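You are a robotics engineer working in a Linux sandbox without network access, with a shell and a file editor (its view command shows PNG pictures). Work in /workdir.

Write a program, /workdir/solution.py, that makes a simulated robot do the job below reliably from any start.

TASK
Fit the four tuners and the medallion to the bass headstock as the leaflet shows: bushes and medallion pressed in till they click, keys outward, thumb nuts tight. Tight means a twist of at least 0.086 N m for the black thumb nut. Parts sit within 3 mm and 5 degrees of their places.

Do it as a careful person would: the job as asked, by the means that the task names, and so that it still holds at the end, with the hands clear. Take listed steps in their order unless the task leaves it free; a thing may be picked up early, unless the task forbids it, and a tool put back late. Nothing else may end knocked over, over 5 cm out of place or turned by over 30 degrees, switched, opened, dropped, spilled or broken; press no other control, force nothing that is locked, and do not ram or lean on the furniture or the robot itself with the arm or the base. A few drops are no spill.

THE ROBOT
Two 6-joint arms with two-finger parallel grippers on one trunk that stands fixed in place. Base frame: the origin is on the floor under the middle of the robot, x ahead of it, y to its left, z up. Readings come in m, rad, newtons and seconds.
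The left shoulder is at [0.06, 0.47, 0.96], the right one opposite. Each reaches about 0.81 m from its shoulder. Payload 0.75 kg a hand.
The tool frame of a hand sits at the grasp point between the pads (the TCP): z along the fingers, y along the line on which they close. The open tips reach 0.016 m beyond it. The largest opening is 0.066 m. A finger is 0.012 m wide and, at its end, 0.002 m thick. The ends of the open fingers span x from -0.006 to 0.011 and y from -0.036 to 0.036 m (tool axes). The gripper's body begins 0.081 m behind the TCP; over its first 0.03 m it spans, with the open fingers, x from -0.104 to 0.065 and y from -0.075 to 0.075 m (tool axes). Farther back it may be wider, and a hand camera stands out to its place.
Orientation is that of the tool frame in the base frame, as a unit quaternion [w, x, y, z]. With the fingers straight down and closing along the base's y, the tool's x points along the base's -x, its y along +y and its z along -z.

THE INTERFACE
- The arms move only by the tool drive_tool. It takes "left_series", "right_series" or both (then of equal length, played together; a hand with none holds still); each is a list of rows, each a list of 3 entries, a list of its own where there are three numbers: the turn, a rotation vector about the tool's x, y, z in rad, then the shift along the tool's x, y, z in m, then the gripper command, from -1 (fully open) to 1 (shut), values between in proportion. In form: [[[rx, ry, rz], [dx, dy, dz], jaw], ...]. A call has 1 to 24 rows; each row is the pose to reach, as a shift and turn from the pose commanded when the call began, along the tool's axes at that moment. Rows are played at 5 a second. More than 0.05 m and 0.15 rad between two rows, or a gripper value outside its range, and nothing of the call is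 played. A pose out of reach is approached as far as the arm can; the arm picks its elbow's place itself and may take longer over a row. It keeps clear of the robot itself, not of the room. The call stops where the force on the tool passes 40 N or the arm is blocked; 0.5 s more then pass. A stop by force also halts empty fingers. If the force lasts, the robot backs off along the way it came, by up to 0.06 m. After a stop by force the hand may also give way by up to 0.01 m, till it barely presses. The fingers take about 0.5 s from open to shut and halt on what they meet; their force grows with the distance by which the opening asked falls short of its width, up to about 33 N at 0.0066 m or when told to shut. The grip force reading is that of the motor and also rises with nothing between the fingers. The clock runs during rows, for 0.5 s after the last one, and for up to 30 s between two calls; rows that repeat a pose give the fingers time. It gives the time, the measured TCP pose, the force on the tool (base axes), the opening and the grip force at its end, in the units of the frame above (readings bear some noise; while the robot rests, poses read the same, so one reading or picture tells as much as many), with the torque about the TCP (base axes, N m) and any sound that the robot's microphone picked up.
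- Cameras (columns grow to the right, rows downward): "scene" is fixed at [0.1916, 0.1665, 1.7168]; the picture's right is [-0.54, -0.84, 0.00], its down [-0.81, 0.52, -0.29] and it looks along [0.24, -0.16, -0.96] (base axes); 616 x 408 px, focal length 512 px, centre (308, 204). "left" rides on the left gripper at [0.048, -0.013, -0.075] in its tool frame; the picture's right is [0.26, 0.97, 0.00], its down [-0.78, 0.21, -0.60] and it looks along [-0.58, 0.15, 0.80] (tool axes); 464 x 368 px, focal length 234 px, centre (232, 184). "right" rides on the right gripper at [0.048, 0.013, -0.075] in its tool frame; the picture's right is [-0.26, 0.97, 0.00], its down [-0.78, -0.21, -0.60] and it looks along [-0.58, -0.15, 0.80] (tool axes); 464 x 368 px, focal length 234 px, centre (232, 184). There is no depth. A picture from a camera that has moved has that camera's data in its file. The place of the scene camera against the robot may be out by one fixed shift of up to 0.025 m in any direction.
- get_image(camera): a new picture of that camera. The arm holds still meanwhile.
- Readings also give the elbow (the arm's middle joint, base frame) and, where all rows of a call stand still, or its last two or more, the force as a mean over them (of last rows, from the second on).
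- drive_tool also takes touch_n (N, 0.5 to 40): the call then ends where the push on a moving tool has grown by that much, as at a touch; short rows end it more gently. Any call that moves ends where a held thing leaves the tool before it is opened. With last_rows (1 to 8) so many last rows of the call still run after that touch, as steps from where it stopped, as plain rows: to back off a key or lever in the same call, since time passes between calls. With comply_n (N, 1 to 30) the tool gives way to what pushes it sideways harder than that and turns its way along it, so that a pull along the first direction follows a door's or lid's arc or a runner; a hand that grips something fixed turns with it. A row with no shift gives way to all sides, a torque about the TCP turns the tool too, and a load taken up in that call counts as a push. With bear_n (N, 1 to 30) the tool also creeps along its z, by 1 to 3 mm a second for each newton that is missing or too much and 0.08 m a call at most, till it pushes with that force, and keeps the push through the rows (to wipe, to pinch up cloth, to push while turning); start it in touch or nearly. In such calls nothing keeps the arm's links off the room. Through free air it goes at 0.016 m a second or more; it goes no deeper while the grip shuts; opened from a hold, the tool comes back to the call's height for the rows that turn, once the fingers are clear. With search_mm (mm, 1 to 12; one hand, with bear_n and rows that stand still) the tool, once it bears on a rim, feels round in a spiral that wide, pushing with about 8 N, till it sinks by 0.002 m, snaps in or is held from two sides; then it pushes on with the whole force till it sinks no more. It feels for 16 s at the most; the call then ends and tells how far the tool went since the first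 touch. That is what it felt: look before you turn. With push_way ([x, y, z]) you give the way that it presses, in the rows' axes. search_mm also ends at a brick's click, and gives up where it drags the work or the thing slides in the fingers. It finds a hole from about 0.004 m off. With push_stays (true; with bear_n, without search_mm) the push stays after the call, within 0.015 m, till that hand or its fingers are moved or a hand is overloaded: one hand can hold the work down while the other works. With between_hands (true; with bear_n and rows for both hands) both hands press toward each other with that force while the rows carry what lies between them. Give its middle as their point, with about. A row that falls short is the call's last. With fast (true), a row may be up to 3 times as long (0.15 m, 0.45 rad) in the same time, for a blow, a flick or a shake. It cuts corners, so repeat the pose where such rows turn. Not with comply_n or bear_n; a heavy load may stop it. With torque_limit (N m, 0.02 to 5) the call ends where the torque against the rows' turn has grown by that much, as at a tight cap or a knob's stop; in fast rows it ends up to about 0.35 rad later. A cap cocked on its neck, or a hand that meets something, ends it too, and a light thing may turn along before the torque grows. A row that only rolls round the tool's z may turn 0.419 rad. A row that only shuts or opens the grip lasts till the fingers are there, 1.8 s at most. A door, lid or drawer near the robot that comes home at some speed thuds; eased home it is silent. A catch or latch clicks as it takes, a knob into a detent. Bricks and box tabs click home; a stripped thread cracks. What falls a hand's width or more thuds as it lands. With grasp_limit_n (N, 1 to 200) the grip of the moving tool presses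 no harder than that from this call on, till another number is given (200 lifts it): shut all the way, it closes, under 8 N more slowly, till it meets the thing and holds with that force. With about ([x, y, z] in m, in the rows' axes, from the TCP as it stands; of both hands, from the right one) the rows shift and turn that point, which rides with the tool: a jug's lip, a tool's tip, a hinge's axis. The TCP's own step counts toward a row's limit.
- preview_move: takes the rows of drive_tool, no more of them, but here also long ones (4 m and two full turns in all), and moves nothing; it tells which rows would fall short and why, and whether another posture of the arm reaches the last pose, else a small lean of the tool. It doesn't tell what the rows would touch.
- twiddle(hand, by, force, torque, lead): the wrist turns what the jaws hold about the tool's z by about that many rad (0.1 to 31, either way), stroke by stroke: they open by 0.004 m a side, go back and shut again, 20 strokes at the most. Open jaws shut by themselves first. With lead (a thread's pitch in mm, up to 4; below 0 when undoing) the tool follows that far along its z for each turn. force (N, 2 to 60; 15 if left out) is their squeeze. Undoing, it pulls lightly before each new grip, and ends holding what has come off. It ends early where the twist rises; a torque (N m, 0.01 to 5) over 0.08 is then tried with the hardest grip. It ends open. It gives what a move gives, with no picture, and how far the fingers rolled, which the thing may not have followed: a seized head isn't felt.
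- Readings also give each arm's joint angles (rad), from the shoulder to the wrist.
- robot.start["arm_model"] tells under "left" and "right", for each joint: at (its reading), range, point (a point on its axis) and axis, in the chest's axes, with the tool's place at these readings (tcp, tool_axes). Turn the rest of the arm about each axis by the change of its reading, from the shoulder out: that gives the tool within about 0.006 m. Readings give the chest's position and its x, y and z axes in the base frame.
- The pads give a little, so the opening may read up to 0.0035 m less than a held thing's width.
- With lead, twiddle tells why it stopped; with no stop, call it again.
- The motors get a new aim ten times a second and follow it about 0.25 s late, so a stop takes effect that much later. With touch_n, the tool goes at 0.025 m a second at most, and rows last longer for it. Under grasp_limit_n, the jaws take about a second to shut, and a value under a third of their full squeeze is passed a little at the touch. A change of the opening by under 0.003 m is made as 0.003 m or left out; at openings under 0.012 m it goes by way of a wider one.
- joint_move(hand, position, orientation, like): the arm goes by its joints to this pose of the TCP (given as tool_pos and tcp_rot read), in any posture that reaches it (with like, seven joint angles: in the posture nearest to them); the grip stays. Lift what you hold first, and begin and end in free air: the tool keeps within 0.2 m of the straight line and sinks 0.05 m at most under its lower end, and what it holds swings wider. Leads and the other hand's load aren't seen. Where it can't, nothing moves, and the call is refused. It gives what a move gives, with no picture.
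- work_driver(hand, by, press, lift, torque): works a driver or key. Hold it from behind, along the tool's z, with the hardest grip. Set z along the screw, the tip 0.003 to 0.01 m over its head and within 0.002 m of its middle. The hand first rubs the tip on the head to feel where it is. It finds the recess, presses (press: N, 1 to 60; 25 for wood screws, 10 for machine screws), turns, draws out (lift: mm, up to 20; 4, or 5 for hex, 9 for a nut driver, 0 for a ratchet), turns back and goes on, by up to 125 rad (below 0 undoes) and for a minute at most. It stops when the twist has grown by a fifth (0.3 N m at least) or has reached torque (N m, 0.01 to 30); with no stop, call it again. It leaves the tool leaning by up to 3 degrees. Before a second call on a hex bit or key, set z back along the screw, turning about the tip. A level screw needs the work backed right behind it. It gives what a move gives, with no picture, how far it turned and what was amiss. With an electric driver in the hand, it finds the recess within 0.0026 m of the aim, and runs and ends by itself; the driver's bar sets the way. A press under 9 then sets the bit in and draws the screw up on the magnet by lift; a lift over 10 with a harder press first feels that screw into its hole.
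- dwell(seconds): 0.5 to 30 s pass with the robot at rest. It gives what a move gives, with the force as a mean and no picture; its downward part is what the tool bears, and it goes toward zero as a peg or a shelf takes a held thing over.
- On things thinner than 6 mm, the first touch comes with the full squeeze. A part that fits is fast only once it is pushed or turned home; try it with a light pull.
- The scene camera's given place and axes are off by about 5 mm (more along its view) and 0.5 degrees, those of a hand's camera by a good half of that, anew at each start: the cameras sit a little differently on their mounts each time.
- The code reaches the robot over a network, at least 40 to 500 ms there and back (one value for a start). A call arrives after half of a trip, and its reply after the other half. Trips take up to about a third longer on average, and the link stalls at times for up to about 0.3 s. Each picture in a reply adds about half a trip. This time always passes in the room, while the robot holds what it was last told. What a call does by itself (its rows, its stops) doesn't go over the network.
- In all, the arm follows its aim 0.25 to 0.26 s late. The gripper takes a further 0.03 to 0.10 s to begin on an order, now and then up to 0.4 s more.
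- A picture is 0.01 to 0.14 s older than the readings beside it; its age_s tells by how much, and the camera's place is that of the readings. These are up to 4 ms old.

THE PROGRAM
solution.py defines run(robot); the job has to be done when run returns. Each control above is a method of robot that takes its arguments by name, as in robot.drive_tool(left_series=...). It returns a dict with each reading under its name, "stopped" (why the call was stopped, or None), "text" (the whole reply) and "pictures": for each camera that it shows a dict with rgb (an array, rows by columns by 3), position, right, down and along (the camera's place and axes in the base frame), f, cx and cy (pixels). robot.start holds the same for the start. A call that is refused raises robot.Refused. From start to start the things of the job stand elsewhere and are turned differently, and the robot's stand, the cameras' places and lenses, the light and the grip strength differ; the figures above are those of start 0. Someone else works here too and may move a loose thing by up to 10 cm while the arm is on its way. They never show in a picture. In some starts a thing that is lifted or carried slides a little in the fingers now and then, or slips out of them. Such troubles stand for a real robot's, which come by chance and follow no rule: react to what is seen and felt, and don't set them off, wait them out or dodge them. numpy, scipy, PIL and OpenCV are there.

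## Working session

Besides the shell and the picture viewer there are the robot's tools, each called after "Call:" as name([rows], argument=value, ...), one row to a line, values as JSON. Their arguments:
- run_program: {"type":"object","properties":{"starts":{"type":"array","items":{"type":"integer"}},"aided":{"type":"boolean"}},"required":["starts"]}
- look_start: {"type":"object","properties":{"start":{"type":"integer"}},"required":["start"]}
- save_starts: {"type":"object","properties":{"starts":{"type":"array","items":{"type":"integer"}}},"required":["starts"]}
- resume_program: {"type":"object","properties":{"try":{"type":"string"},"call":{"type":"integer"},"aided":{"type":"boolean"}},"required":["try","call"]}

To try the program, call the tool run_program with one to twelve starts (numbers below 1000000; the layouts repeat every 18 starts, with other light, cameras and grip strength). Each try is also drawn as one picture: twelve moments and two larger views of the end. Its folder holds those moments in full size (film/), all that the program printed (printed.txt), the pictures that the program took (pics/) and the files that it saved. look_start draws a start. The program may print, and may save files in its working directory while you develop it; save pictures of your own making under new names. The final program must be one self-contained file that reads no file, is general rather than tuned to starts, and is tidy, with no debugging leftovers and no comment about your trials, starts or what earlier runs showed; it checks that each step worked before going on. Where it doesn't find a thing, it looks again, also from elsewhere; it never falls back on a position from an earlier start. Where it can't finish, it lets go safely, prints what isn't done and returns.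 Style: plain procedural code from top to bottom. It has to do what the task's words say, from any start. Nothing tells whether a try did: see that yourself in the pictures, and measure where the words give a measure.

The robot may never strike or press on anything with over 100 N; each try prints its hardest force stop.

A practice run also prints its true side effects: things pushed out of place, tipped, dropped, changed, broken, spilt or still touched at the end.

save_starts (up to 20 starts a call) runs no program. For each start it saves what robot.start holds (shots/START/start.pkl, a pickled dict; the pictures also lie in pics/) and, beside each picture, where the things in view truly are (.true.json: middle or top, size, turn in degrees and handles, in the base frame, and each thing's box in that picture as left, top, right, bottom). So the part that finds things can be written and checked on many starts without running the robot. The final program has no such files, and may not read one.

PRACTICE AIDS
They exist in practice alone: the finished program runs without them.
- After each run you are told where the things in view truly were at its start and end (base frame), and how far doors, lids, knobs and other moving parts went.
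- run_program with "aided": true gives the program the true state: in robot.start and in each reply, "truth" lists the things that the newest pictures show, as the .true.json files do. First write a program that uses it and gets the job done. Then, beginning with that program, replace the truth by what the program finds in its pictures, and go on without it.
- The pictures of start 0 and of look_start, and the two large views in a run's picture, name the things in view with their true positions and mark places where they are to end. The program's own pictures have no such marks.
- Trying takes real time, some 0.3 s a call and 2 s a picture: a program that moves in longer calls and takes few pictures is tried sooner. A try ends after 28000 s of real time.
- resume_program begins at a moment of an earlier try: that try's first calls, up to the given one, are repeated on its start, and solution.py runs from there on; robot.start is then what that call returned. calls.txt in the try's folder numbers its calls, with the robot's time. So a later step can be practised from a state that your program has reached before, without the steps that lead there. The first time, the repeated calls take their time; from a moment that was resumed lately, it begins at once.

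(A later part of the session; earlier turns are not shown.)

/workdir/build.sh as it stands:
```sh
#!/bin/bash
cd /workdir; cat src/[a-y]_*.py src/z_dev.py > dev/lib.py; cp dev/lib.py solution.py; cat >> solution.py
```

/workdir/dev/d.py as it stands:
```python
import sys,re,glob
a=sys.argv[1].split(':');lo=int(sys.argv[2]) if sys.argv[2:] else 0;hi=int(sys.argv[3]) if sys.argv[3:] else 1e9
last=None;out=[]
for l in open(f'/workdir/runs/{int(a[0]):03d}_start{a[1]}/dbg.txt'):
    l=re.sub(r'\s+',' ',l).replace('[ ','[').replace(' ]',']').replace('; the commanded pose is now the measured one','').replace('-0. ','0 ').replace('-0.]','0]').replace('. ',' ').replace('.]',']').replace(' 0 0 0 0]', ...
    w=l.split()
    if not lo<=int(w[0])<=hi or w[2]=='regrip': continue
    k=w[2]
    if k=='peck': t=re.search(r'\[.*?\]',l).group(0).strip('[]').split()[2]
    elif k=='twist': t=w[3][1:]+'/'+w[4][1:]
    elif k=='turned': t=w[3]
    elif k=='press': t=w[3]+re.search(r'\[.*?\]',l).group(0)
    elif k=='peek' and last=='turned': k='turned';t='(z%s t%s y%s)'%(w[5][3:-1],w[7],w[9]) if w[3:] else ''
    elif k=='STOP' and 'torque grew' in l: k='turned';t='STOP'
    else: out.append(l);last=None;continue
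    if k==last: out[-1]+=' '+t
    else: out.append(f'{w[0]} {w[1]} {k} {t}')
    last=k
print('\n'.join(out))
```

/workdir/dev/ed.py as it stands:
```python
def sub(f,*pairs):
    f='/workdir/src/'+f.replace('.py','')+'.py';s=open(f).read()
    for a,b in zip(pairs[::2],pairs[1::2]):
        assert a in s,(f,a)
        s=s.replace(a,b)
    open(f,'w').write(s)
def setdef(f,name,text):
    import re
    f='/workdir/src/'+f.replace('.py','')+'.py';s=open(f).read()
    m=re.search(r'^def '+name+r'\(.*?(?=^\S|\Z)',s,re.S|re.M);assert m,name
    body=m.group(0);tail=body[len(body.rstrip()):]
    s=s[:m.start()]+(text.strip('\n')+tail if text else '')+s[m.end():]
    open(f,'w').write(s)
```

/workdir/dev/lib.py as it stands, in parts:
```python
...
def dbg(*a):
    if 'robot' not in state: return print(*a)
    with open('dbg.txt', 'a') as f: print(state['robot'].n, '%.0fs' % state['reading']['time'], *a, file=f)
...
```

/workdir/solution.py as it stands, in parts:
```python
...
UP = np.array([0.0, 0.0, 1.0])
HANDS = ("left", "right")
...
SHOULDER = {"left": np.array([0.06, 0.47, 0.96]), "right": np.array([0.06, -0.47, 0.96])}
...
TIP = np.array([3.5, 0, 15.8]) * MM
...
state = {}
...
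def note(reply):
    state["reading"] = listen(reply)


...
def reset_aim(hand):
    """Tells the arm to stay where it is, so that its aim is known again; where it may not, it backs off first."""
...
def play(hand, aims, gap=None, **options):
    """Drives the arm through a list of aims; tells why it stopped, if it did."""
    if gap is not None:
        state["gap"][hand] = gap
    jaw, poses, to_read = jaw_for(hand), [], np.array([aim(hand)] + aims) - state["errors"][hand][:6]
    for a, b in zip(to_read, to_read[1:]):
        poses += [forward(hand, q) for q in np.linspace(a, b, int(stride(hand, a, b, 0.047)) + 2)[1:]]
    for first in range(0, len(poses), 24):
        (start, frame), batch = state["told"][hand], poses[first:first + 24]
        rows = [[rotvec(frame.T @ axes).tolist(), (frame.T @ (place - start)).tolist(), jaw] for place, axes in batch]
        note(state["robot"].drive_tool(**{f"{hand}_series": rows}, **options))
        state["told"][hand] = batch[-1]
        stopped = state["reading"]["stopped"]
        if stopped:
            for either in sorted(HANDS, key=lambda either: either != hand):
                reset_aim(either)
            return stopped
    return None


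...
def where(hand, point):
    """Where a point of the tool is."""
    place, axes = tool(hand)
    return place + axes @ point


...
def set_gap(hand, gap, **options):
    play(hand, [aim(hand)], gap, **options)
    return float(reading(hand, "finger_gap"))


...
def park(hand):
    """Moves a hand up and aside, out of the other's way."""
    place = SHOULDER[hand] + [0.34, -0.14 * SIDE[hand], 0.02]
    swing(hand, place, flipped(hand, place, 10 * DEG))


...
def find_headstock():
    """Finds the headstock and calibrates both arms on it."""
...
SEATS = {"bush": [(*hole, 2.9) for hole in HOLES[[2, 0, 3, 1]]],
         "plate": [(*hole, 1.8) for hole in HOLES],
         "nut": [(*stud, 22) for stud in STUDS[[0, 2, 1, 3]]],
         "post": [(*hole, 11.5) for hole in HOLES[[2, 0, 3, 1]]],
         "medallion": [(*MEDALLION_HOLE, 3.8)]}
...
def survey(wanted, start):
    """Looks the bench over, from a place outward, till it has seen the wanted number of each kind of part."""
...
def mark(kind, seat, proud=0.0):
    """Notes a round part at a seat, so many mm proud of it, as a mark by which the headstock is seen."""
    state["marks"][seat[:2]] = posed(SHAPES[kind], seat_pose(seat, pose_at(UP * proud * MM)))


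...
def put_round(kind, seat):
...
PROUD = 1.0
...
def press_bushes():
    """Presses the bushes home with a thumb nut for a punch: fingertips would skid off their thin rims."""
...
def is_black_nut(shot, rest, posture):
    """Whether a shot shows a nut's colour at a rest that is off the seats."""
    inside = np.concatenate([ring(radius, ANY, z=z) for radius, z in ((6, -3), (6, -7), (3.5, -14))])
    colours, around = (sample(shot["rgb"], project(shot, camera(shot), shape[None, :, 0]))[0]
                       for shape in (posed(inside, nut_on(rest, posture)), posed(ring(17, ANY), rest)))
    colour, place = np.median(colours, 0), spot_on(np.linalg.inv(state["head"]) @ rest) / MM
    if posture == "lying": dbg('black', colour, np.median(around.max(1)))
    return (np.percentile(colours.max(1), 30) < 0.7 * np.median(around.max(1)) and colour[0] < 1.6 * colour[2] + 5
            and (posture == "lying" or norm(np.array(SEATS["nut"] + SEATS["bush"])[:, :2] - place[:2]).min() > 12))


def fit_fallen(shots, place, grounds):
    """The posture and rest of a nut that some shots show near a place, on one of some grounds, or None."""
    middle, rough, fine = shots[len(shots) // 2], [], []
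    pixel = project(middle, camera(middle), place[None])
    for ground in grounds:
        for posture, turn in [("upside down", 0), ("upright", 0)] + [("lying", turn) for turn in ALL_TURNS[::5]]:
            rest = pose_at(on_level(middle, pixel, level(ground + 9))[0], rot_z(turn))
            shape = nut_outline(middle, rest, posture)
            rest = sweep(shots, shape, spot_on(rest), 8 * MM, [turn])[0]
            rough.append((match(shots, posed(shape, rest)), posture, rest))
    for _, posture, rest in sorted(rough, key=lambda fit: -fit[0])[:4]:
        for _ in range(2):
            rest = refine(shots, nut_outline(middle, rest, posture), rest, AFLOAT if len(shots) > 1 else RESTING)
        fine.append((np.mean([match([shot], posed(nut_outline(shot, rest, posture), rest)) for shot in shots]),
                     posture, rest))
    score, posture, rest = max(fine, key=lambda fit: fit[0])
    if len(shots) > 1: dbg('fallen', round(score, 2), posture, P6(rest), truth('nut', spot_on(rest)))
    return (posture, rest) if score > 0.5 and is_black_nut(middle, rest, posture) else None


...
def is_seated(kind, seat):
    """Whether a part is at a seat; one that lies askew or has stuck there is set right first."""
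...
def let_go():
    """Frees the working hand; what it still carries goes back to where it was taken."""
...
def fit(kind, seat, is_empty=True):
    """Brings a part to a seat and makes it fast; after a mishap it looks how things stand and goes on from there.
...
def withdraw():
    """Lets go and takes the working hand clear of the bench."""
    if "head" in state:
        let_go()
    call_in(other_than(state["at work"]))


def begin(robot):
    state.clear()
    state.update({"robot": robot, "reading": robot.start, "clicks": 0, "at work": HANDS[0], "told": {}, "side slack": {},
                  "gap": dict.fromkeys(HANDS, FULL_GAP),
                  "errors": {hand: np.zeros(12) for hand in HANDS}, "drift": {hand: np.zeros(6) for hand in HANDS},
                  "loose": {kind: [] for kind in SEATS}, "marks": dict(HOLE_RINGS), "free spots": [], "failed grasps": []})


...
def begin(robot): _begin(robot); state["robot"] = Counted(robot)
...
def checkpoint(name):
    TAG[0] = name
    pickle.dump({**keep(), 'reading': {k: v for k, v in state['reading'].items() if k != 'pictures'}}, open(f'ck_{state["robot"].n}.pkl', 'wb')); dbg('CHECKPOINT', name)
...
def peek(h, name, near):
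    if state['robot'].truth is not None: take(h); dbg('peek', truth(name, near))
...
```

```bash
cd /workdir && export PYTHONPATH=.:$PYTHONPATH && for s in 100 101 102 103 104 105; do echo "=== $s"; python dev/d.py 75:$s 60 | grep -E "tilt -?[0-9]+ [0-9.]+ [0-9.]+|WRONG|NOTE medallion|CHECKPOINT drop0|MISHAP|NOTE askew" | sed -n '1,/drop0/p' | cut -c1-150; done
```

```text
=== 100
85 125s WRONG AIM [2.32 0.61 0]
115 159s tilt 0 0.93 0.93
122 164s tilt 0 0.88 0.88
148 189s NOTE medallion True
249 302s CHECKPOINT drop0
=== 101
81 122s WRONG AIM [1.7 1.69 0]
103 148s tilt 0 0.91 0.91 [0.534, -0.023, 0.787] tilt 17 yaw -96.0
113 156s NOTE askew
148 198s NOTE medallion True
242 301s CHECKPOINT drop0
=== 102
83 144s WRONG AIM [1.5 -1.87 0]
110 180s tilt -21 0.8 0.76 [0.532, -0.025, 0.789] tilt 32 yaw -101.0
125 200s tilt 0 0.92 0.92 [0.53, -0.023, 0.79] tilt 8 yaw -101.0
141 219s tilt 0 0.89 0.89 [0.532, -0.026, 0.79] tilt 10 yaw -100.0
158 240s tilt 0 0.9 0.9 [0.533, -0.023, 0.787] tilt 8 yaw -100.0
184 272s NOTE medallion True
277 397s CHECKPOINT drop0
=== 103
81 146s WRONG AIM [-2.39 -0.21 0]
113 190s tilt 0 0.92 0.92
125 205s tilt 0 0.83 0.83
153 240s NOTE medallion True
254 382s CHECKPOINT drop0
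=== 104
83 162s WRONG AIM [-0.58 2.33 0]
115 211s tilt 0 0.91 0.91 [0.532, -0.022, 0.79] tilt 3 yaw -103.0
132 235s tilt 0 0.94 0.94 [0.533, -0.024, 0.787] tilt 2 yaw -102.0
160 276s NOTE medallion True
262 434s CHECKPOINT drop0
=== 105
80 123s WRONG AIM [1.28 2.03 0]
90 135s tilt 0 0.95 0.95 [0.533, -0.023, 0.786] tilt 13 yaw -99.0
114 158s NOTE medallion True
203 261s CHECKPOINT drop0
```

```bash
cd /workdir && export PYTHONPATH=.:$PYTHONPATH && for s in 100 101 102 103 105; do echo "=== $s"; python dev/d.py 75:$s 60 | sed -n '/fallen0/,$p' | grep -E "CHECK|fallen|SHIFT|NOTE|MISHAP|GAVE|stage|peek|FETCH|GONE|STOP|placed|HEARD" | cut -c1-150; done
```

```text
=== 100
261 317s CHECKPOINT fallen0
338 401s fallen 0.64 lying [315.6 -168.7 753.4 0 0 167.7] [0.318, -0.169, 0.749] tilt 90 yaw -101.0
340 404s stage [410 -320 743.09] 0.035
340 404s SHIFT right lying 0 9 16.4 [0.37 0 -0.93]
357 427s NOTE took 16.4 0.0167
381 458s peek [0.413, -0.319, 0.749] tilt 90 yaw 164.0
391 469s fallen 0.77 lying [409.5 -321.3 752.1 0 0 72.9] [0.413, -0.319, 0.749] tilt 90 yaw 164.0
409 496s NOTE took 16.4 0.0168
427 519s placed 0.76 [0.512, 0.015, 0.801] tilt 0 yaw -47.0
427 519s NOTE recovered 0
428 519s peek [0.512, 0.015, 0.801] tilt 0 yaw -47.0
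435 524s placed 0.73 [0.512, 0.015, 0.801] tilt 0 yaw -47.0
435 524s CHECKPOINT drop1
435 524s FETCH nut right lean 27
450 541s CHECKPOINT fallen1
482 579s GONE nut [0.45 -0.02 0.78]
493 594s GONE nut [0.45 -0.02 0.78]
504 609s GONE nut [0.45 -0.02 0.78]
515 624s GONE nut [0.45 -0.02 0.78]
526 639s GONE nut [0.45 -0.02 0.78]
540 659s fallen 0.79 upside down [454.6 -19.6 753.1 0 0 0] [0.454, -0.018, 0.749] tilt 180 yaw -35.0
542 664s stage [406 -333 743.09] 0.035
542 664s SHIFT right upside down 0 2 10 [0.37 0 -0.93]
560 693s NOTE took 10 0.0095
583 724s peek [0.409, -0.338, 0.748] tilt 71 yaw 143.0
594 739s fallen 0.69 lying [404.4 -340.1 750.9 0 0 -117.4] [0.409, -0.338, 0.748] tilt 71 yaw 142.0
594 739s SHIFT right lying 0 9 19 [0.3 -0.16 -0.94]
611 763s NOTE took 19 0.0189
639 801s peek [0.412, -0.332, 0.749] tilt 90 yaw -18.0
650 819s fallen 0.77 lying [407.6 -333.9 751.2 0 0 70.8] [0.412, -0.332, 0.749] tilt 90 yaw -18.0
668 846s NOTE took 16.4 0.0168
691 875s placed 0.72 [0.512, 0.015, 0.801] tilt 0 yaw 123.0
691 875s NOTE recovered 1
692 875s peek [0.512, 0.015, 0.801] tilt 0 yaw 123.0
699 880s placed 0.73 [0.512, 0.015, 0.801] tilt 0 yaw 123.0
=== 101
255 317s CHECKPOINT fallen0
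332 402s fallen 0.09 lying [313.9 -95.8 748.8 0 0 101] [0.412, -0.207, 0.749] tilt 90 yaw -133.0
339 410s fallen 0.75 lying [421.5 -201.2 751.2 0 0 -41.7] [0.412, -0.207, 0.749] tilt 90 yaw -133.0
341 414s stage [384 -311 740.73] 0.035
341 414s SHIFT right lying 0 9 16.4 [0.37 0 -0.93]
358 437s NOTE took 16.4 0.0162
383 470s peek [0.371, -0.315, 0.749] tilt 90 yaw -15.0
394 486s fallen 0.75 lying [382.4 -309.2 750.3 0 0 75.8] [0.371, -0.315, 0.749] tilt 90 yaw -15.0
411 513s NOTE took 16.4 0.0168
431 538s placed 0.78 [0.512, 0.015, 0.801] tilt 0 yaw -136.0
431 538s NOTE recovered 0
432 538s peek [0.512, 0.015, 0.801] tilt 0 yaw -136.0
439 544s placed 0.79 [0.512, 0.015, 0.801] tilt 0 yaw -136.0
439 544s CHECKPOINT drop1
439 544s FETCH nut right lean 30
450 557s CHECKPOINT fallen1
527 643s fallen 0.18 lying [296.6 -98.2 740.8 0 0 76] [0.445, -0.013, 0.749] tilt 90 yaw 61.0
534 651s fallen 0.15 lying [377 -26.5 753.4 0 0 8.6] [0.445, -0.013, 0.749] tilt 90 yaw 61.0
541 658s fallen 0.13 lying [376.7 -26.7 754.2 0 0 7.5] [0.445, -0.013, 0.749] tilt 90 yaw 61.0
552 672s fallen 0.8 lying [452 -7.4 750.4 0 0 152.1] [0.445, -0.013, 0.749] tilt 90 yaw 61.0
554 676s stage [390 -311 740.73] 0.035
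554 676s SHIFT right lying 0 9 16.4 [0.37 0 -0.93]
572 706s NOTE took 16.4 0.0166
601 742s peek [0.378, -0.316, 0.749] tilt 90 yaw -15.0
612 759s fallen 0.77 lying [389.3 -310.1 749.7 0 0 75.5] [0.378, -0.316, 0.749] tilt 90 yaw -15.0
630 786s NOTE took 16.4 0.0168
647 808s placed 0.79 [0.512, 0.015, 0.801] tilt 0 yaw 155.0
647 808s NOTE recovered 1
648 808s peek [0.512, 0.015, 0.801] tilt 0 yaw 155.0
655 814s placed 0.76 [0.512, 0.015, 0.801] tilt 0 yaw 155.0
=== 102
289 415s CHECKPOINT fallen0
370 529s fallen 0.6 upside down [357.7 -19.1 751.7 0 0 0] [0.512, 0.085, 0.801] tilt 0 yaw -65.0
380 544s fallen 0.15 lying [369.2 31.9 774.8 0 0 -74.7] [0.512, 0.085, 0.801] tilt 0 yaw -65.0
387 555s fallen 0.17 lying [367.7 31.8 770.1 0 0 -86.2] [0.512, 0.085, 0.801] tilt 0 yaw -65.0
404 587s fallen 0.19 lying [367 63.6 743.4 0 0 178.3] [0.512, 0.085, 0.801] tilt 0 yaw -65.0
411 595s fallen 0.53 upright [346.6 94 749.1 0 0 0] [0.512, 0.085, 0.801] tilt 0 yaw -65.0
411 595s FETCH nut left lean 19
441 636s placed 0.61 [0.554, 0.041, 0.801] tilt 0 yaw -62.0
441 636s NOTE recovered 0
442 636s peek [0.554, 0.041, 0.801] tilt 0 yaw -62.0
449 644s placed 0.45 [0.554, 0.041, 0.801] tilt 0 yaw -62.0
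=== 103
267 401s CHECKPOINT fallen0
344 509s fallen 0.79 lying [327 -280.9 752.5 0 0 -137.3] [0.331, -0.276, 0.749] tilt 90 yaw -47.0
346 513s stage [342 -327 742.21] 0.035
346 513s SHIFT right lying 0 10 16.4 [0.37 0 -0.93]
363 543s NOTE took 16.4 0.0164
386 579s peek [0.349, -0.322, 0.749] tilt 90 yaw 167.0
396 593s fallen 0.66 lying [345 -327 752.9 0 0 77.3] [0.349, -0.322, 0.749] tilt 90 yaw 167.0
415 627s NOTE took 16.4 0.0168
438 661s placed 0.79 [0.512, 0.015, 0.801] tilt 0 yaw -30.0
438 661s NOTE recovered 0
439 661s peek [0.512, 0.015, 0.801] tilt 0 yaw -30.0
446 669s placed 0.78 [0.512, 0.015, 0.801] tilt 0 yaw -30.0
446 669s CHECKPOINT drop1
446 669s FETCH nut right lean 25
456 683s STOP stopped in row 6 (right hand): the held thing left the tool
=== 105
216 278s CHECKPOINT fallen0
251 317s FETCH nut right lean 28
309 383s placed 0.79 [0.512, 0.015, 0.801] tilt 0 yaw -84.0
309 383s NOTE recovered 0
310 383s peek [0.512, 0.015, 0.801] tilt 0 yaw -84.0
317 388s placed 0.79 [0.512, 0.015, 0.801] tilt 0 yaw -84.0
317 388s CHECKPOINT drop1
317 388s FETCH nut right lean 28
329 401s CHECKPOINT fallen1
406 490s fallen 0.13 lying [290.6 -102.8 748.9 0 0 94.7] [0.509, -0.006, 0.793] tilt 0 yaw -84.0
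417 506s fallen 0.12 lying [390.3 -43.2 755.1 0 0 107.8] [0.509, -0.006, 0.793] tilt 0 yaw -84.0
428 520s fallen 0.9 upright [513.1 -2.9 797.2 0 0 0] [0.509, -0.006, 0.793] tilt 0 yaw -84.0
428 520s FETCH nut right lean 28
452 544s placed 0.77 [0.512, 0.015, 0.801] tilt 0 yaw -83.0
452 544s NOTE recovered 1
453 544s peek [0.512, 0.015, 0.801] tilt 0 yaw -83.0
460 550s placed 0.79 [0.512, 0.015, 0.801] tilt 0 yaw -83.0
```

```bash
cd /workdir && export PYTHONPATH=.:$PYTHONPATH && for s in 104; do echo "=== $s"; python dev/d.py 75:$s 60 | sed -n '/fallen0/,$p' | grep -E "CHECK|fallen|SHIFT|NOTE|MISHAP|GAVE|stage|peek|FETCH|GONE|STOP|placed|HEARD" | cut -c1-150; done; python dev/d.py 75:100 450 545 | cut -c1-150 | head -30
```

```text
=== 104
276 458s CHECKPOINT fallen0
311 512s FETCH nut right lean 28
337 551s placed 0.76 [0.512, 0.015, 0.801] tilt 0 yaw -77.0
337 551s NOTE recovered 0
338 551s peek [0.512, 0.015, 0.801] tilt 0 yaw -77.0
345 560s placed 0.73 [0.512, 0.015, 0.801] tilt 0 yaw -77.0
345 560s CHECKPOINT drop1
345 560s FETCH nut right lean 28
357 579s CHECKPOINT fallen1
441 720s fallen 0.16 lying [346.3 -2.3 743.2 0 0 -106.2] [0.512, 0.085, 0.801] tilt 0 yaw -67.0
448 732s fallen 0.18 lying [350.9 0.7 755.5 0 0 -164.6] [0.512, 0.085, 0.801] tilt 0 yaw -67.0
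465 768s fallen 0.56 upright [364.2 118 743.7 0 0 0] [0.512, 0.085, 0.801] tilt 0 yaw -67.0
465 768s FETCH nut left lean 19
495 817s placed 0.34 [0.522, -0.002, 0.792] tilt 71 yaw -107.0
495 817s NOTE askew
506 839s NOTE square False
592 985s fallen 0.17 lying [346.4 -1.2 749.9 0 0 -106.6] [0.512, 0.085, 0.801] tilt 0 yaw -67.0
603 1009s fallen 0.84 lying [513.8 4.5 793 0 0 -59.1] [0.516, -0.002, 0.793] tilt 90 yaw -150.0
605 1015s stage [451 327 740.61] 0.035
605 1015s SHIFT left lying 0 4 16.4 [0.29 -0.3 -0.91]
631 1063s fallen 0.81 lying [513.5 5.1 795.6 0 0 -59.6] [0.516, -0.002, 0.793] tilt 90 yaw -150.0
631 1063s SHIFT left lying 1 4 10 [0.3 -0.3 -0.91]
651 1101s NOTE took 10 0.0165
663 1122s fallen 0.83 lying [513.1 4.7 794.1 0 0 -59.1] [0.515, -0.002, 0.793] tilt 90 yaw -151.0
663 1122s SHIFT left lying 2 4 16.4 [0.43 -0.44 -0.79]
680 1155s NOTE took 16.4 0.0165
706 1197s peek [0.463, 0.323, 0.749] tilt 90 yaw -160.0
717 1218s fallen 0.76 lying [455.2 329.6 750.6 0 0 -68.9] [0.464, 0.324, 0.749] tilt 90 yaw -160.0
735 1254s NOTE took 16.4 0.0168
819 1386s NOTE tilted [3.52 -2.14 -0.34]
848 1430s NOTE tilted [4.42 -1.22 -0.32]
884 1486s NOTE tilted [2.83 -2.23 -0.21]
913 1530s NOTE tilted [3.73 -3.92 -0.57]
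938 1568s NOTE tilted [4.48 -2.85 -0.13]
959 1599s NOTE tilted [2.79 -4.23 -1.27]
960 1599s MISHAP the nut does not go in
1063 1792s fallen 0.76 lying [453.7 330.2 750.8 0 0 -68.2] [0.462, 0.324, 0.749] tilt 90 yaw -159.0
1065 1796s stage [362 287 740.61] 0.035
1065 1796s SHIFT left lying 0 9 19 [0.33 0.13 -0.94]
1081 1825s NOTE took 19 0.0187
1084 1830s STOP stopped in row 8 (left hand): the held thing left the tool
1084 1830s MISHAP stopped in row 8 (left hand): the held thing left the tool
1084 1830s GAVE UP not seated
450 541s CHECKPOINT fallen1
474 570s SURVEY {'nut': [[-78, -85]]}
482 579s sight3 [0.4 6.3 -11.8 0 0 0] 0.5
482 579s GONE nut [0.45 -0.02 0.78]
485 585s SURVEY {'nut': [[-79, -85]]}
493 594s sight3 [0.7 5.5 -13.7 0 0 0] 0.52
493 594s GONE nut [0.45 -0.02 0.78]
496 600s SURVEY {'nut': [[-78, -85]]}
504 609s sight3 [0.6 5.8 -11.3 0 0 0] 0.5
504 609s GONE nut [0.45 -0.02 0.78]
507 615s SURVEY {'nut': [[-78, -85]]}
515 624s sight3 [-0.5 4.4 -15.2 0 0 0] 0.6
515 624s GONE nut [0.45 -0.02 0.78]
518 630s SURVEY {'nut': [[-78, -85]]}
526 639s sight3 [0.4 5.7 -13 0 0 0] 0.52
526 639s GONE nut [0.45 -0.02 0.78]
529 644s black [62.47 48.71 10.98] 85.79132
529 644s black [0 0 0] 0.0
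533 652s black [78.53 67.46 29.44] 93.83412
540 659s fallen 0.79 upside down [454.6 -19.6 753.1 0 0 0] [0.454, -0.018, 0.749] tilt 180 yaw -35.0
542 664s stage [406 -333 743.09] 0.035
542 664s SHIFT right upside down 0 2 10 [0.37 0 -0.93]
```

```bash
cd /workdir && export PYTHONPATH=.:$PYTHONPATH && cat > /tmp/s.py <<'E'
import glob,re
n=0
for d in sorted(glob.glob('/workdir/runs/0[4-7]*_*')):
    try: L=open(d+'/dbg.txt').read().split('\n')
    except: continue
    last='';cnt=0;ck=''
    for i,l in enumerate(L):
        w=l.split()
        if len(w)<3: continue
        if w[2]=='CHECKPOINT': ck=w[3]
        if w[2] in('FETCH',) or 'GRASP' in w[2].upper() : last=' '.join(w[:5]);cnt+=1
        if w[2]=='STOP' and 'left the tool' in l:
            prev=[x.split()[2] for x in L[max(i-3,0):i]]
            print(d[14:],ck,'| nth',cnt,last,'| at',w[0],w[1],re.search(r'row \d+',l).group(0),prev)
E
python /tmp/s.py
```

```text
041_start1 nut | nth 11 806 1201s FETCH nut left | at 918 1384s row 10 ['turned', 'peek', 'regrip']
041_start1 nut | nth 11 806 1201s FETCH nut left | at 983 1474s row 24 ['turned', 'peek', 'regrip']
041_start1 nut | nth 11 806 1201s FETCH nut left | at 1023 1519s row 2 ['twist', 'twist', 'twist']
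046_start17 nut | nth 12 1031 1900s FETCH nut right | at 1097 2013s row 19 ['turned', 'peek', 'regrip']
046_start18 plate | nth 6 351 498s FETCH plate [ | at 371 531s row 4 ['sight1', 'at', 'hold']
046_start18 post | nth 16 1196 1926s FETCH post right | at 1207 1939s row 5 ['sight1', 'at', 'hold']
046_start23 bush | nth 1 86 196s FETCH bush left | at 123 252s row 3 ['press', 'HEARD', 'press']
048_start26 nut | nth 11 830 1311s FETCH nut left | at 914 1457s row 23 ['turned', 'peek', 'regrip']
048_start26 post | nth 16 1302 2117s FETCH post right | at 1312 2130s row 6 ['sight1', 'at', 'hold']
048_start27 post | nth 15 1300 2472s FETCH post right | at 1309 2487s row 8 ['sight1', 'at', 'hold']
048_start29 plate | nth 8 467 829s FETCH plate [ | at 479 857s row 5 ['sight1', 'at', 'hold']
051_start28  | nth 0  | at 345 432s row 3 ['TEST', 'sight1', 'TEST']
051_start28  | nth 0  | at 404 526s row 3 ['TEST', 'sight1', 'TEST']
051_start28  | nth 0  | at 450 600s row 3 ['TEST', 'sight1', 'TEST']
051_start28  | nth 0  | at 484 654s row 3 ['TEST', 'sight1', 'TEST']
051_start28  | nth 0  | at 498 676s row 3 ['STOP', 'sight1', 'TEST']
051_start28  | nth 0  | at 533 732s row 3 ['TEST', 'sight1', 'TEST']
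051_start28  | nth 0  | at 580 808s row 3 ['TEST', 'sight1', 'TEST']
051_start28  | nth 0  | at 641 903s row 3 ['TEST', 'sight1', 'TEST']
051_start28  | nth 0  | at 733 1052s row 3 ['TEST', 'sight1', 'TEST']
051_start28  | nth 0  | at 780 1127s row 3 ['TEST', 'sight1', 'TEST']
051_start28  | nth 0  | at 874 1278s row 3 ['TEST', 'sight1', 'TEST']
052_start23 bush | nth 1 65 133s FETCH bush left | at 141 244s row 4 ['peck', 'over', 'sight1']
053_start25 bush | nth 4 147 225s FETCH bush left | at 369 517s row 1 ['peck', 'peck', 'over']
053_start25 bush | nth 4 147 225s FETCH bush left | at 388 541s row 1 ['peck', 'peck', 'over']
053_start25 bush | nth 4 147 225s FETCH bush left | at 435 602s row 1 ['peck', 'over', 'shut7']
053_start25 bush | nth 4 147 225s FETCH bush left | at 453 624s row 1 ['peck', 'over', 'shut7']
053_start25 bush | nth 4 147 225s FETCH bush left | at 474 651s row 1 ['peck', 'peck', 'over']
053_start25 bush | nth 4 147 225s FETCH bush left | at 502 688s row 1 ['peck', 'over', 'shut7']
053_start28 bush | nth 5 189 257s FETCH bush left | at 253 330s row 1 ['peck', 'over', 'shut7']
053_start28 bush | nth 5 189 257s FETCH bush left | at 310 397s row 1 ['peck', 'peck', 'over']
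053_start28 bush | nth 5 189 257s FETCH bush left | at 327 416s row 1 ['peck', 'peck', 'over']
053_start28 bush | nth 5 189 257s FETCH bush left | at 388 485s row 1 ['over', 'shut7', 'shut16']
053_start28 bush | nth 5 189 257s FETCH bush left | at 409 508s row 1 ['peck', 'over', 'shut7']
055_start28 bush | nth 0  | at 417 485s row 2 ['peck', 'peck', 'TEST']
056_start28 bush | nth 0  | at 651 726s row 3 ['peck', 'peck', 'TEST']
063_start32 plate | nth 8 1171 1476s FETCH plate [ | at 1199 1522s row 5 ['sight1', 'at', 'hold']
063_start33 plate | nth 6 383 482s FETCH plate [ | at 414 528s row 4 ['sight1', 'at', 'hold']
063_start33 nut | nth 11 619 847s FETCH nut left | at 787 1138s row 18 ['turned', 'peek', 'regrip']
063_start33 nut | nth 11 619 847s FETCH nut left | at 796 1153s row 12 ['turned', 'peek', 'regrip']
063_start33 nut | nth 11 619 847s FETCH nut left | at 842 1213s row 17 ['turned', 'peek', 'regrip']
063_start33 nut | nth 11 619 847s FETCH nut left | at 953 1396s row 8 ['turned', 'peek', 'regrip']
063_start33 nut | nth 11 619 847s FETCH nut left | at 1025 1512s row 18 ['turned', 'peek', 'regrip']
063_start33 nut | nth 11 619 847s FETCH nut left | at 1044 1548s row 17 ['turned', 'peek', 'regrip']
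063_start33 nut | nth 11 619 847s FETCH nut left | at 1085 1602s row 24 ['turned', 'peek', 'regrip']
063_start33 nut | nth 11 619 847s FETCH nut left | at 1127 1659s row 24 ['turned', 'peek', 'regrip']
063_start33 nut | nth 11 619 847s FETCH nut left | at 1138 1677s row 18 ['turned', 'peek', 'regrip']
063_start33 nut | nth 11 619 847s FETCH nut left | at 1147 1691s row 19 ['turned', 'peek', 'regrip']
063_start33 nut | nth 11 619 847s FETCH nut left | at 1179 1758s row 19 ['turned', 'peek', 'regrip']
063_start33 nut | nth 11 619 847s FETCH nut left | at 1193 1778s row 13 ['turned', 'peek', 'regrip']
063_start33 nut | nth 11 619 847s FETCH nut left | at 1209 1800s row 13 ['turned', 'peek', 'regrip']
063_start33 nut | nth 11 619 847s FETCH nut left | at 1330 1990s row 15 ['turned', 'peek', 'regrip']
063_start33 nut | nth 11 619 847s FETCH nut left | at 1379 2062s row 19 ['turned', 'peek', 'regrip']
063_start33 nut | nth 11 619 847s FETCH nut left | at 1388 2075s row 15 ['turned', 'peek', 'regrip']
063_start33 nut | nth 11 619 847s FETCH nut left | at 1452 2173s row 15 ['turned', 'peek', 'regrip']
063_start33 nut | nth 11 619 847s FETCH nut left | at 1495 2227s row 14 ['turned', 'peek', 'regrip']
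063_start33 nut | nth 11 619 847s FETCH nut left | at 1503 2241s row 15 ['turned', 'peek', 'regrip']
063_start33 nut | nth 11 619 847s FETCH nut left | at 1514 2258s row 17 ['turned', 'peek', 'regrip']
063_start33 nut | nth 11 619 847s FETCH nut left | at 1549 2316s row 16 ['turned', 'peek', 'regrip']
063_start34 nut | nth 12 938 1383s FETCH nut right | at 1061 1593s row 18 ['turned', 'peek', 'regrip']
063_start34 nut | nth 12 938 1383s FETCH nut right | at 1084 1644s row 18 ['turned', 'peek', 'regrip']
063_start39 nut | nth 11 1119 1918s FETCH nut left | at 1194 2054s row 22 ['turned', 'peek', 'regrip']
063_start39 nut | nth 11 1119 1918s FETCH nut left | at 1269 2216s row 18 ['turned', 'peek', 'regrip']
063_start39 nut | nth 11 1119 1918s FETCH nut left | at 1280 2237s row 18 ['turned', 'peek', 'regrip']
063_start39 nut | nth 11 1119 1918s FETCH nut left | at 1289 2254s row 18 ['turned', 'peek', 'regrip']
063_start39 nut | nth 11 1119 1918s FETCH nut left | at 1336 2327s row 23 ['turned', 'peek', 'regrip']
063_start39 nut | nth 11 1119 1918s FETCH nut left | at 1351 2358s row 24 ['turned', 'peek', 'regrip']
063_start39 nut | nth 11 1119 1918s FETCH nut left | at 1361 2375s row 14 ['turned', 'peek', 'regrip']
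063_start39 nut | nth 11 1119 1918s FETCH nut left | at 1371 2392s row 15 ['turned', 'peek', 'regrip']
063_start39 nut | nth 11 1119 1918s FETCH nut left | at 1380 2406s row 7 ['turned', 'peek', 'regrip']
063_start39 nut | nth 11 1119 1918s FETCH nut left | at 1389 2424s row 19 ['turned', 'peek', 'regrip']
063_start39 nut | nth 11 1119 1918s FETCH nut left | at 1429 2489s row 23 ['turned', 'peek', 'regrip']
063_start39 nut | nth 11 1119 1918s FETCH nut left | at 1438 2506s row 17 ['turned', 'peek', 'regrip']
063_start39 nut | nth 11 1119 1918s FETCH nut left | at 1484 2582s row 24 ['turned', 'peek', 'regrip']
063_start39 nut | nth 11 1119 1918s FETCH nut left | at 1508 2630s row 22 ['turned', 'peek', 'regrip']
063_start39 nut | nth 11 1119 1918s FETCH nut left | at 1521 2654s row 21 ['turned', 'peek', 'regrip']
063_start39 nut | nth 11 1119 1918s FETCH nut left | at 1532 2677s row 5 ['turned', 'peek', 'regrip']
063_start39 nut | nth 11 1119 1918s FETCH nut left | at 1576 2748s row 16 ['turned', 'peek', 'regrip']
063_start39 nut | nth 11 1119 1918s FETCH nut left | at 1605 2816s row 21 ['turned', 'peek', 'regrip']
063_start39 nut | nth 11 1119 1918s FETCH nut left | at 1666 2918s row 3 ['turned', 'peek', 'regrip']
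063_start39 nut | nth 11 1119 1918s FETCH nut left | at 1682 2944s row 10 ['turned', 'peek', 'regrip']
063_start39 nut | nth 11 1119 1918s FETCH nut left | at 1693 2965s row 3 ['turned', 'peek', 'regrip']
063_start39 nut | nth 11 1119 1918s FETCH nut left | at 1761 3095s row 24 ['turned', 'peek', 'regrip']
063_start39 nut | nth 11 1119 1918s FETCH nut left | at 1771 3116s row 20 ['turned', 'peek', 'regrip']
063_start39 nut | nth 11 1119 1918s FETCH nut left | at 1785 3141s row 20 ['turned', 'peek', 'regrip']
063_start39 nut | nth 11 1119 1918s FETCH nut left | at 1796 3163s row 8 ['turned', 'peek', 'regrip']
063_start39 nut | nth 11 1119 1918s FETCH nut left | at 1839 3233s row 24 ['turned', 'peek', 'regrip']
063_start39 nut | nth 11 1119 1918s FETCH nut left | at 1857 3274s row 8 ['turned', 'peek', 'regrip']
063_start39 nut | nth 11 1119 1918s FETCH nut left | at 1865 3287s row 16 ['turned', 'peek', 'regrip']
063_start39 nut | nth 11 1119 1918s FETCH nut left | at 1877 3310s row 21 ['turned', 'peek', 'regrip']
063_start39 nut | nth 11 1119 1918s FETCH nut left | at 1888 3329s row 8 ['turned', 'peek', 'regrip']
063_start39 nut | nth 11 1119 1918s FETCH nut left | at 1898 3345s row 12 ['turned', 'peek', 'regrip']
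063_start39 nut | nth 11 1119 1918s FETCH nut left | at 1914 3382s row 15 ['turned', 'peek', 'regrip']
063_start39 nut | nth 11 1119 1918s FETCH nut left | at 1952 3442s row 24 ['turned', 'peek', 'regrip']
063_start39 nut | nth 11 1119 1918s FETCH nut left | at 1961 3461s row 20 ['turned', 'peek', 'regrip']
063_start39 nut | nth 11 1119 1918s FETCH nut left | at 1971 3478s row 14 ['turned', 'peek', 'regrip']
063_start39 nut | nth 11 1119 1918s FETCH nut left | at 1983 3500s row 20 ['turned', 'peek', 'regrip']
063_start39 nut | nth 11 1119 1918s FETCH nut left | at 2020 3557s row 6 ['turned', 'peek', 'regrip']
063_start39 nut | nth 11 1119 1918s FETCH nut left | at 2053 3608s row 1 ['sight3', 'placed', 'head']
063_start39 nut | nth 11 1119 1918s FETCH nut left | at 2093 3676s row 23 ['turned', 'peek', 'regrip']
063_start39 nut | nth 11 1119 1918s FETCH nut left | at 2102 3696s row 18 ['turned', 'peek', 'regrip']
063_start39 nut | nth 11 1119 1918s FETCH nut left | at 2113 3713s row 8 ['turned', 'peek', 'regrip']
063_start39 nut | nth 11 1119 1918s FETCH nut left | at 2128 3737s row 7 ['turned', 'peek', 'regrip']
063_start39 nut | nth 11 1119 1918s FETCH nut left | at 2140 3756s row 7 ['turned', 'peek', 'regrip']
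063_start39 nut | nth 11 1119 1918s FETCH nut left | at 2164 3806s row 15 ['turned', 'peek', 'regrip']
063_start42 nut | nth 12 919 1332s FETCH nut right | at 928 1343s row 11 ['sight1', 'at', 'hold']
066_start100 plate | nth 10 588 785s FETCH plate [ | at 598 803s row 3 ['restage', 'sight1', 'at']
066_start103 plate | nth 6 509 759s FETCH plate [ | at 607 1007s row 10 ['key', 'key', 'NOTE']
066_start107 plate | nth 6 434 690s FETCH plate [ | at 450 718s row 4 ['sight1', 'at', 'hold']
066_start107 nut | nth 12 944 1710s FETCH nut left | at 1042 1921s row 24 ['regrip', 'turned', 'regrip']
067_start101 plate | nth 2 122 193s FETCH plate [-44.7 | at 159 244s row 4 ['sight1', 'at', 'hold']
067_start105 plate | nth 3 180 289s FETCH plate [ | at 195 315s row 6 ['sight1', 'at', 'hold']
067_start113 plate | nth 2 114 193s FETCH plate [-60.5 | at 128 216s row 6 ['sight1', 'at', 'hold']
068_start120 plate | nth 8 471 743s FETCH plate [ | at 501 798s row 6 ['sight1', 'at', 'hold']
068_start121 plate | nth 8 509 761s FETCH plate [111.7 | at 540 814s row 4 ['sight1', 'at', 'hold']
068_start121 post | nth 18 1517 2568s FETCH post right | at 1534 2590s row 5 ['sight1', 'at', 'hold']
068_start121 post | nth 19 1577 2646s FETCH post right | at 1587 2658s row 6 ['sight1', 'at', 'hold']
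068_start124 post | nth 13 1091 1764s FETCH post left | at 1101 1776s row 6 ['sight1', 'at', 'hold']
068_start125 plate | nth 8 486 771s FETCH plate [ | at 519 830s row 5 ['sight1', 'at', 'hold']
073_start132 nut | nth 18 1052 1970s FETCH nut right | at 1061 1984s row 10 ['sight1', 'at', 'hold']
075_start103 drop1 | nth 6 446 669s FETCH nut right | at 456 683s row 6 ['sight1', 'at', 'hold']
075_start104 fallen1 | nth 8 465 768s FETCH nut left | at 1084 1830s row 8 ['creep', 'creep', 'NOTE']
```

```bash
cd /workdir/dev && cat > /tmp/e.py <<'E'
from ed import *
sub('k_fall','''    return (posture, rest) if score > 0.5 and is_black_nut(middle, rest, posture) else None''',
'''    least = 0.65 if len(shots) > 1 and posture != "lying" else 0.5
    return (posture, rest) if score > least and is_black_nut(middle, rest, posture) else None''',
'''    if posture == "lying": dbg('black', colour, np.median(around.max(1)))
''','')
sub('b_move','''        note(state["robot"].drive_tool(**{f"{hand}_series": rows}, **options))
''','''        try:
            note(state["robot"].drive_tool(**{f"{hand}_series": rows}, **options))
        except state["robot"].Refused as refusal:
            raise RuntimeError(f"a move was refused: {refusal}") from refusal
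''')
E
PYTHONPATH=.:$PYTHONPATH python /tmp/e.py && cd .. && cat > dev/x_f.py <<'E'

_grasp_round = grasp_round
COUNT = [0]
def grasp_round(hand, kind, pose, bound_for):
    held = _grasp_round(hand, kind, pose, bound_for)
    if kind == 'nut':
        COUNT[0] += 1
        if COUNT[0] == 2 + int(abs(state['head'][0, 3]) * 1e7) % 4:
            set_gap(hand, 0.02); set_gap(hand, 0.03); dbg('NOTE DROPPED'); peek(hand, 'nut', where(hand, TIP))
            raise RuntimeError('dropped')
    return held

def _run(robot):
    begin(robot)
    for hand in HANDS: reset_aim(hand)
    for hand in HANDS: park(hand)
    find_headstock()
    survey({'bush': 4, 'nut': 4}, SHOULDER['right'])
    try:
        for seat in SEATS['bush']: fit('bush', seat); mark('bush', seat, PROUD)
        checkpoint('punch'); press_bushes()
        for seat in SEATS['nut']:
            checkpoint('nut')
            for _ in range(3):
                try:
                    let_go(); put_round('nut', seat)
                    if is_seated('nut', seat): break
                except RuntimeError as e:
                    dbg('MISHAP', e)
                    if 'to be seen' in str(e): raise
            mark('nut', seat, 6)
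    except RuntimeError as e: dbg('GAVE UP', e)
    withdraw()
E
./build.sh < dev/x_f.py && python -c "compile(open('solution.py').read(),'s','exec')" && echo ok
```

```text
ok
```

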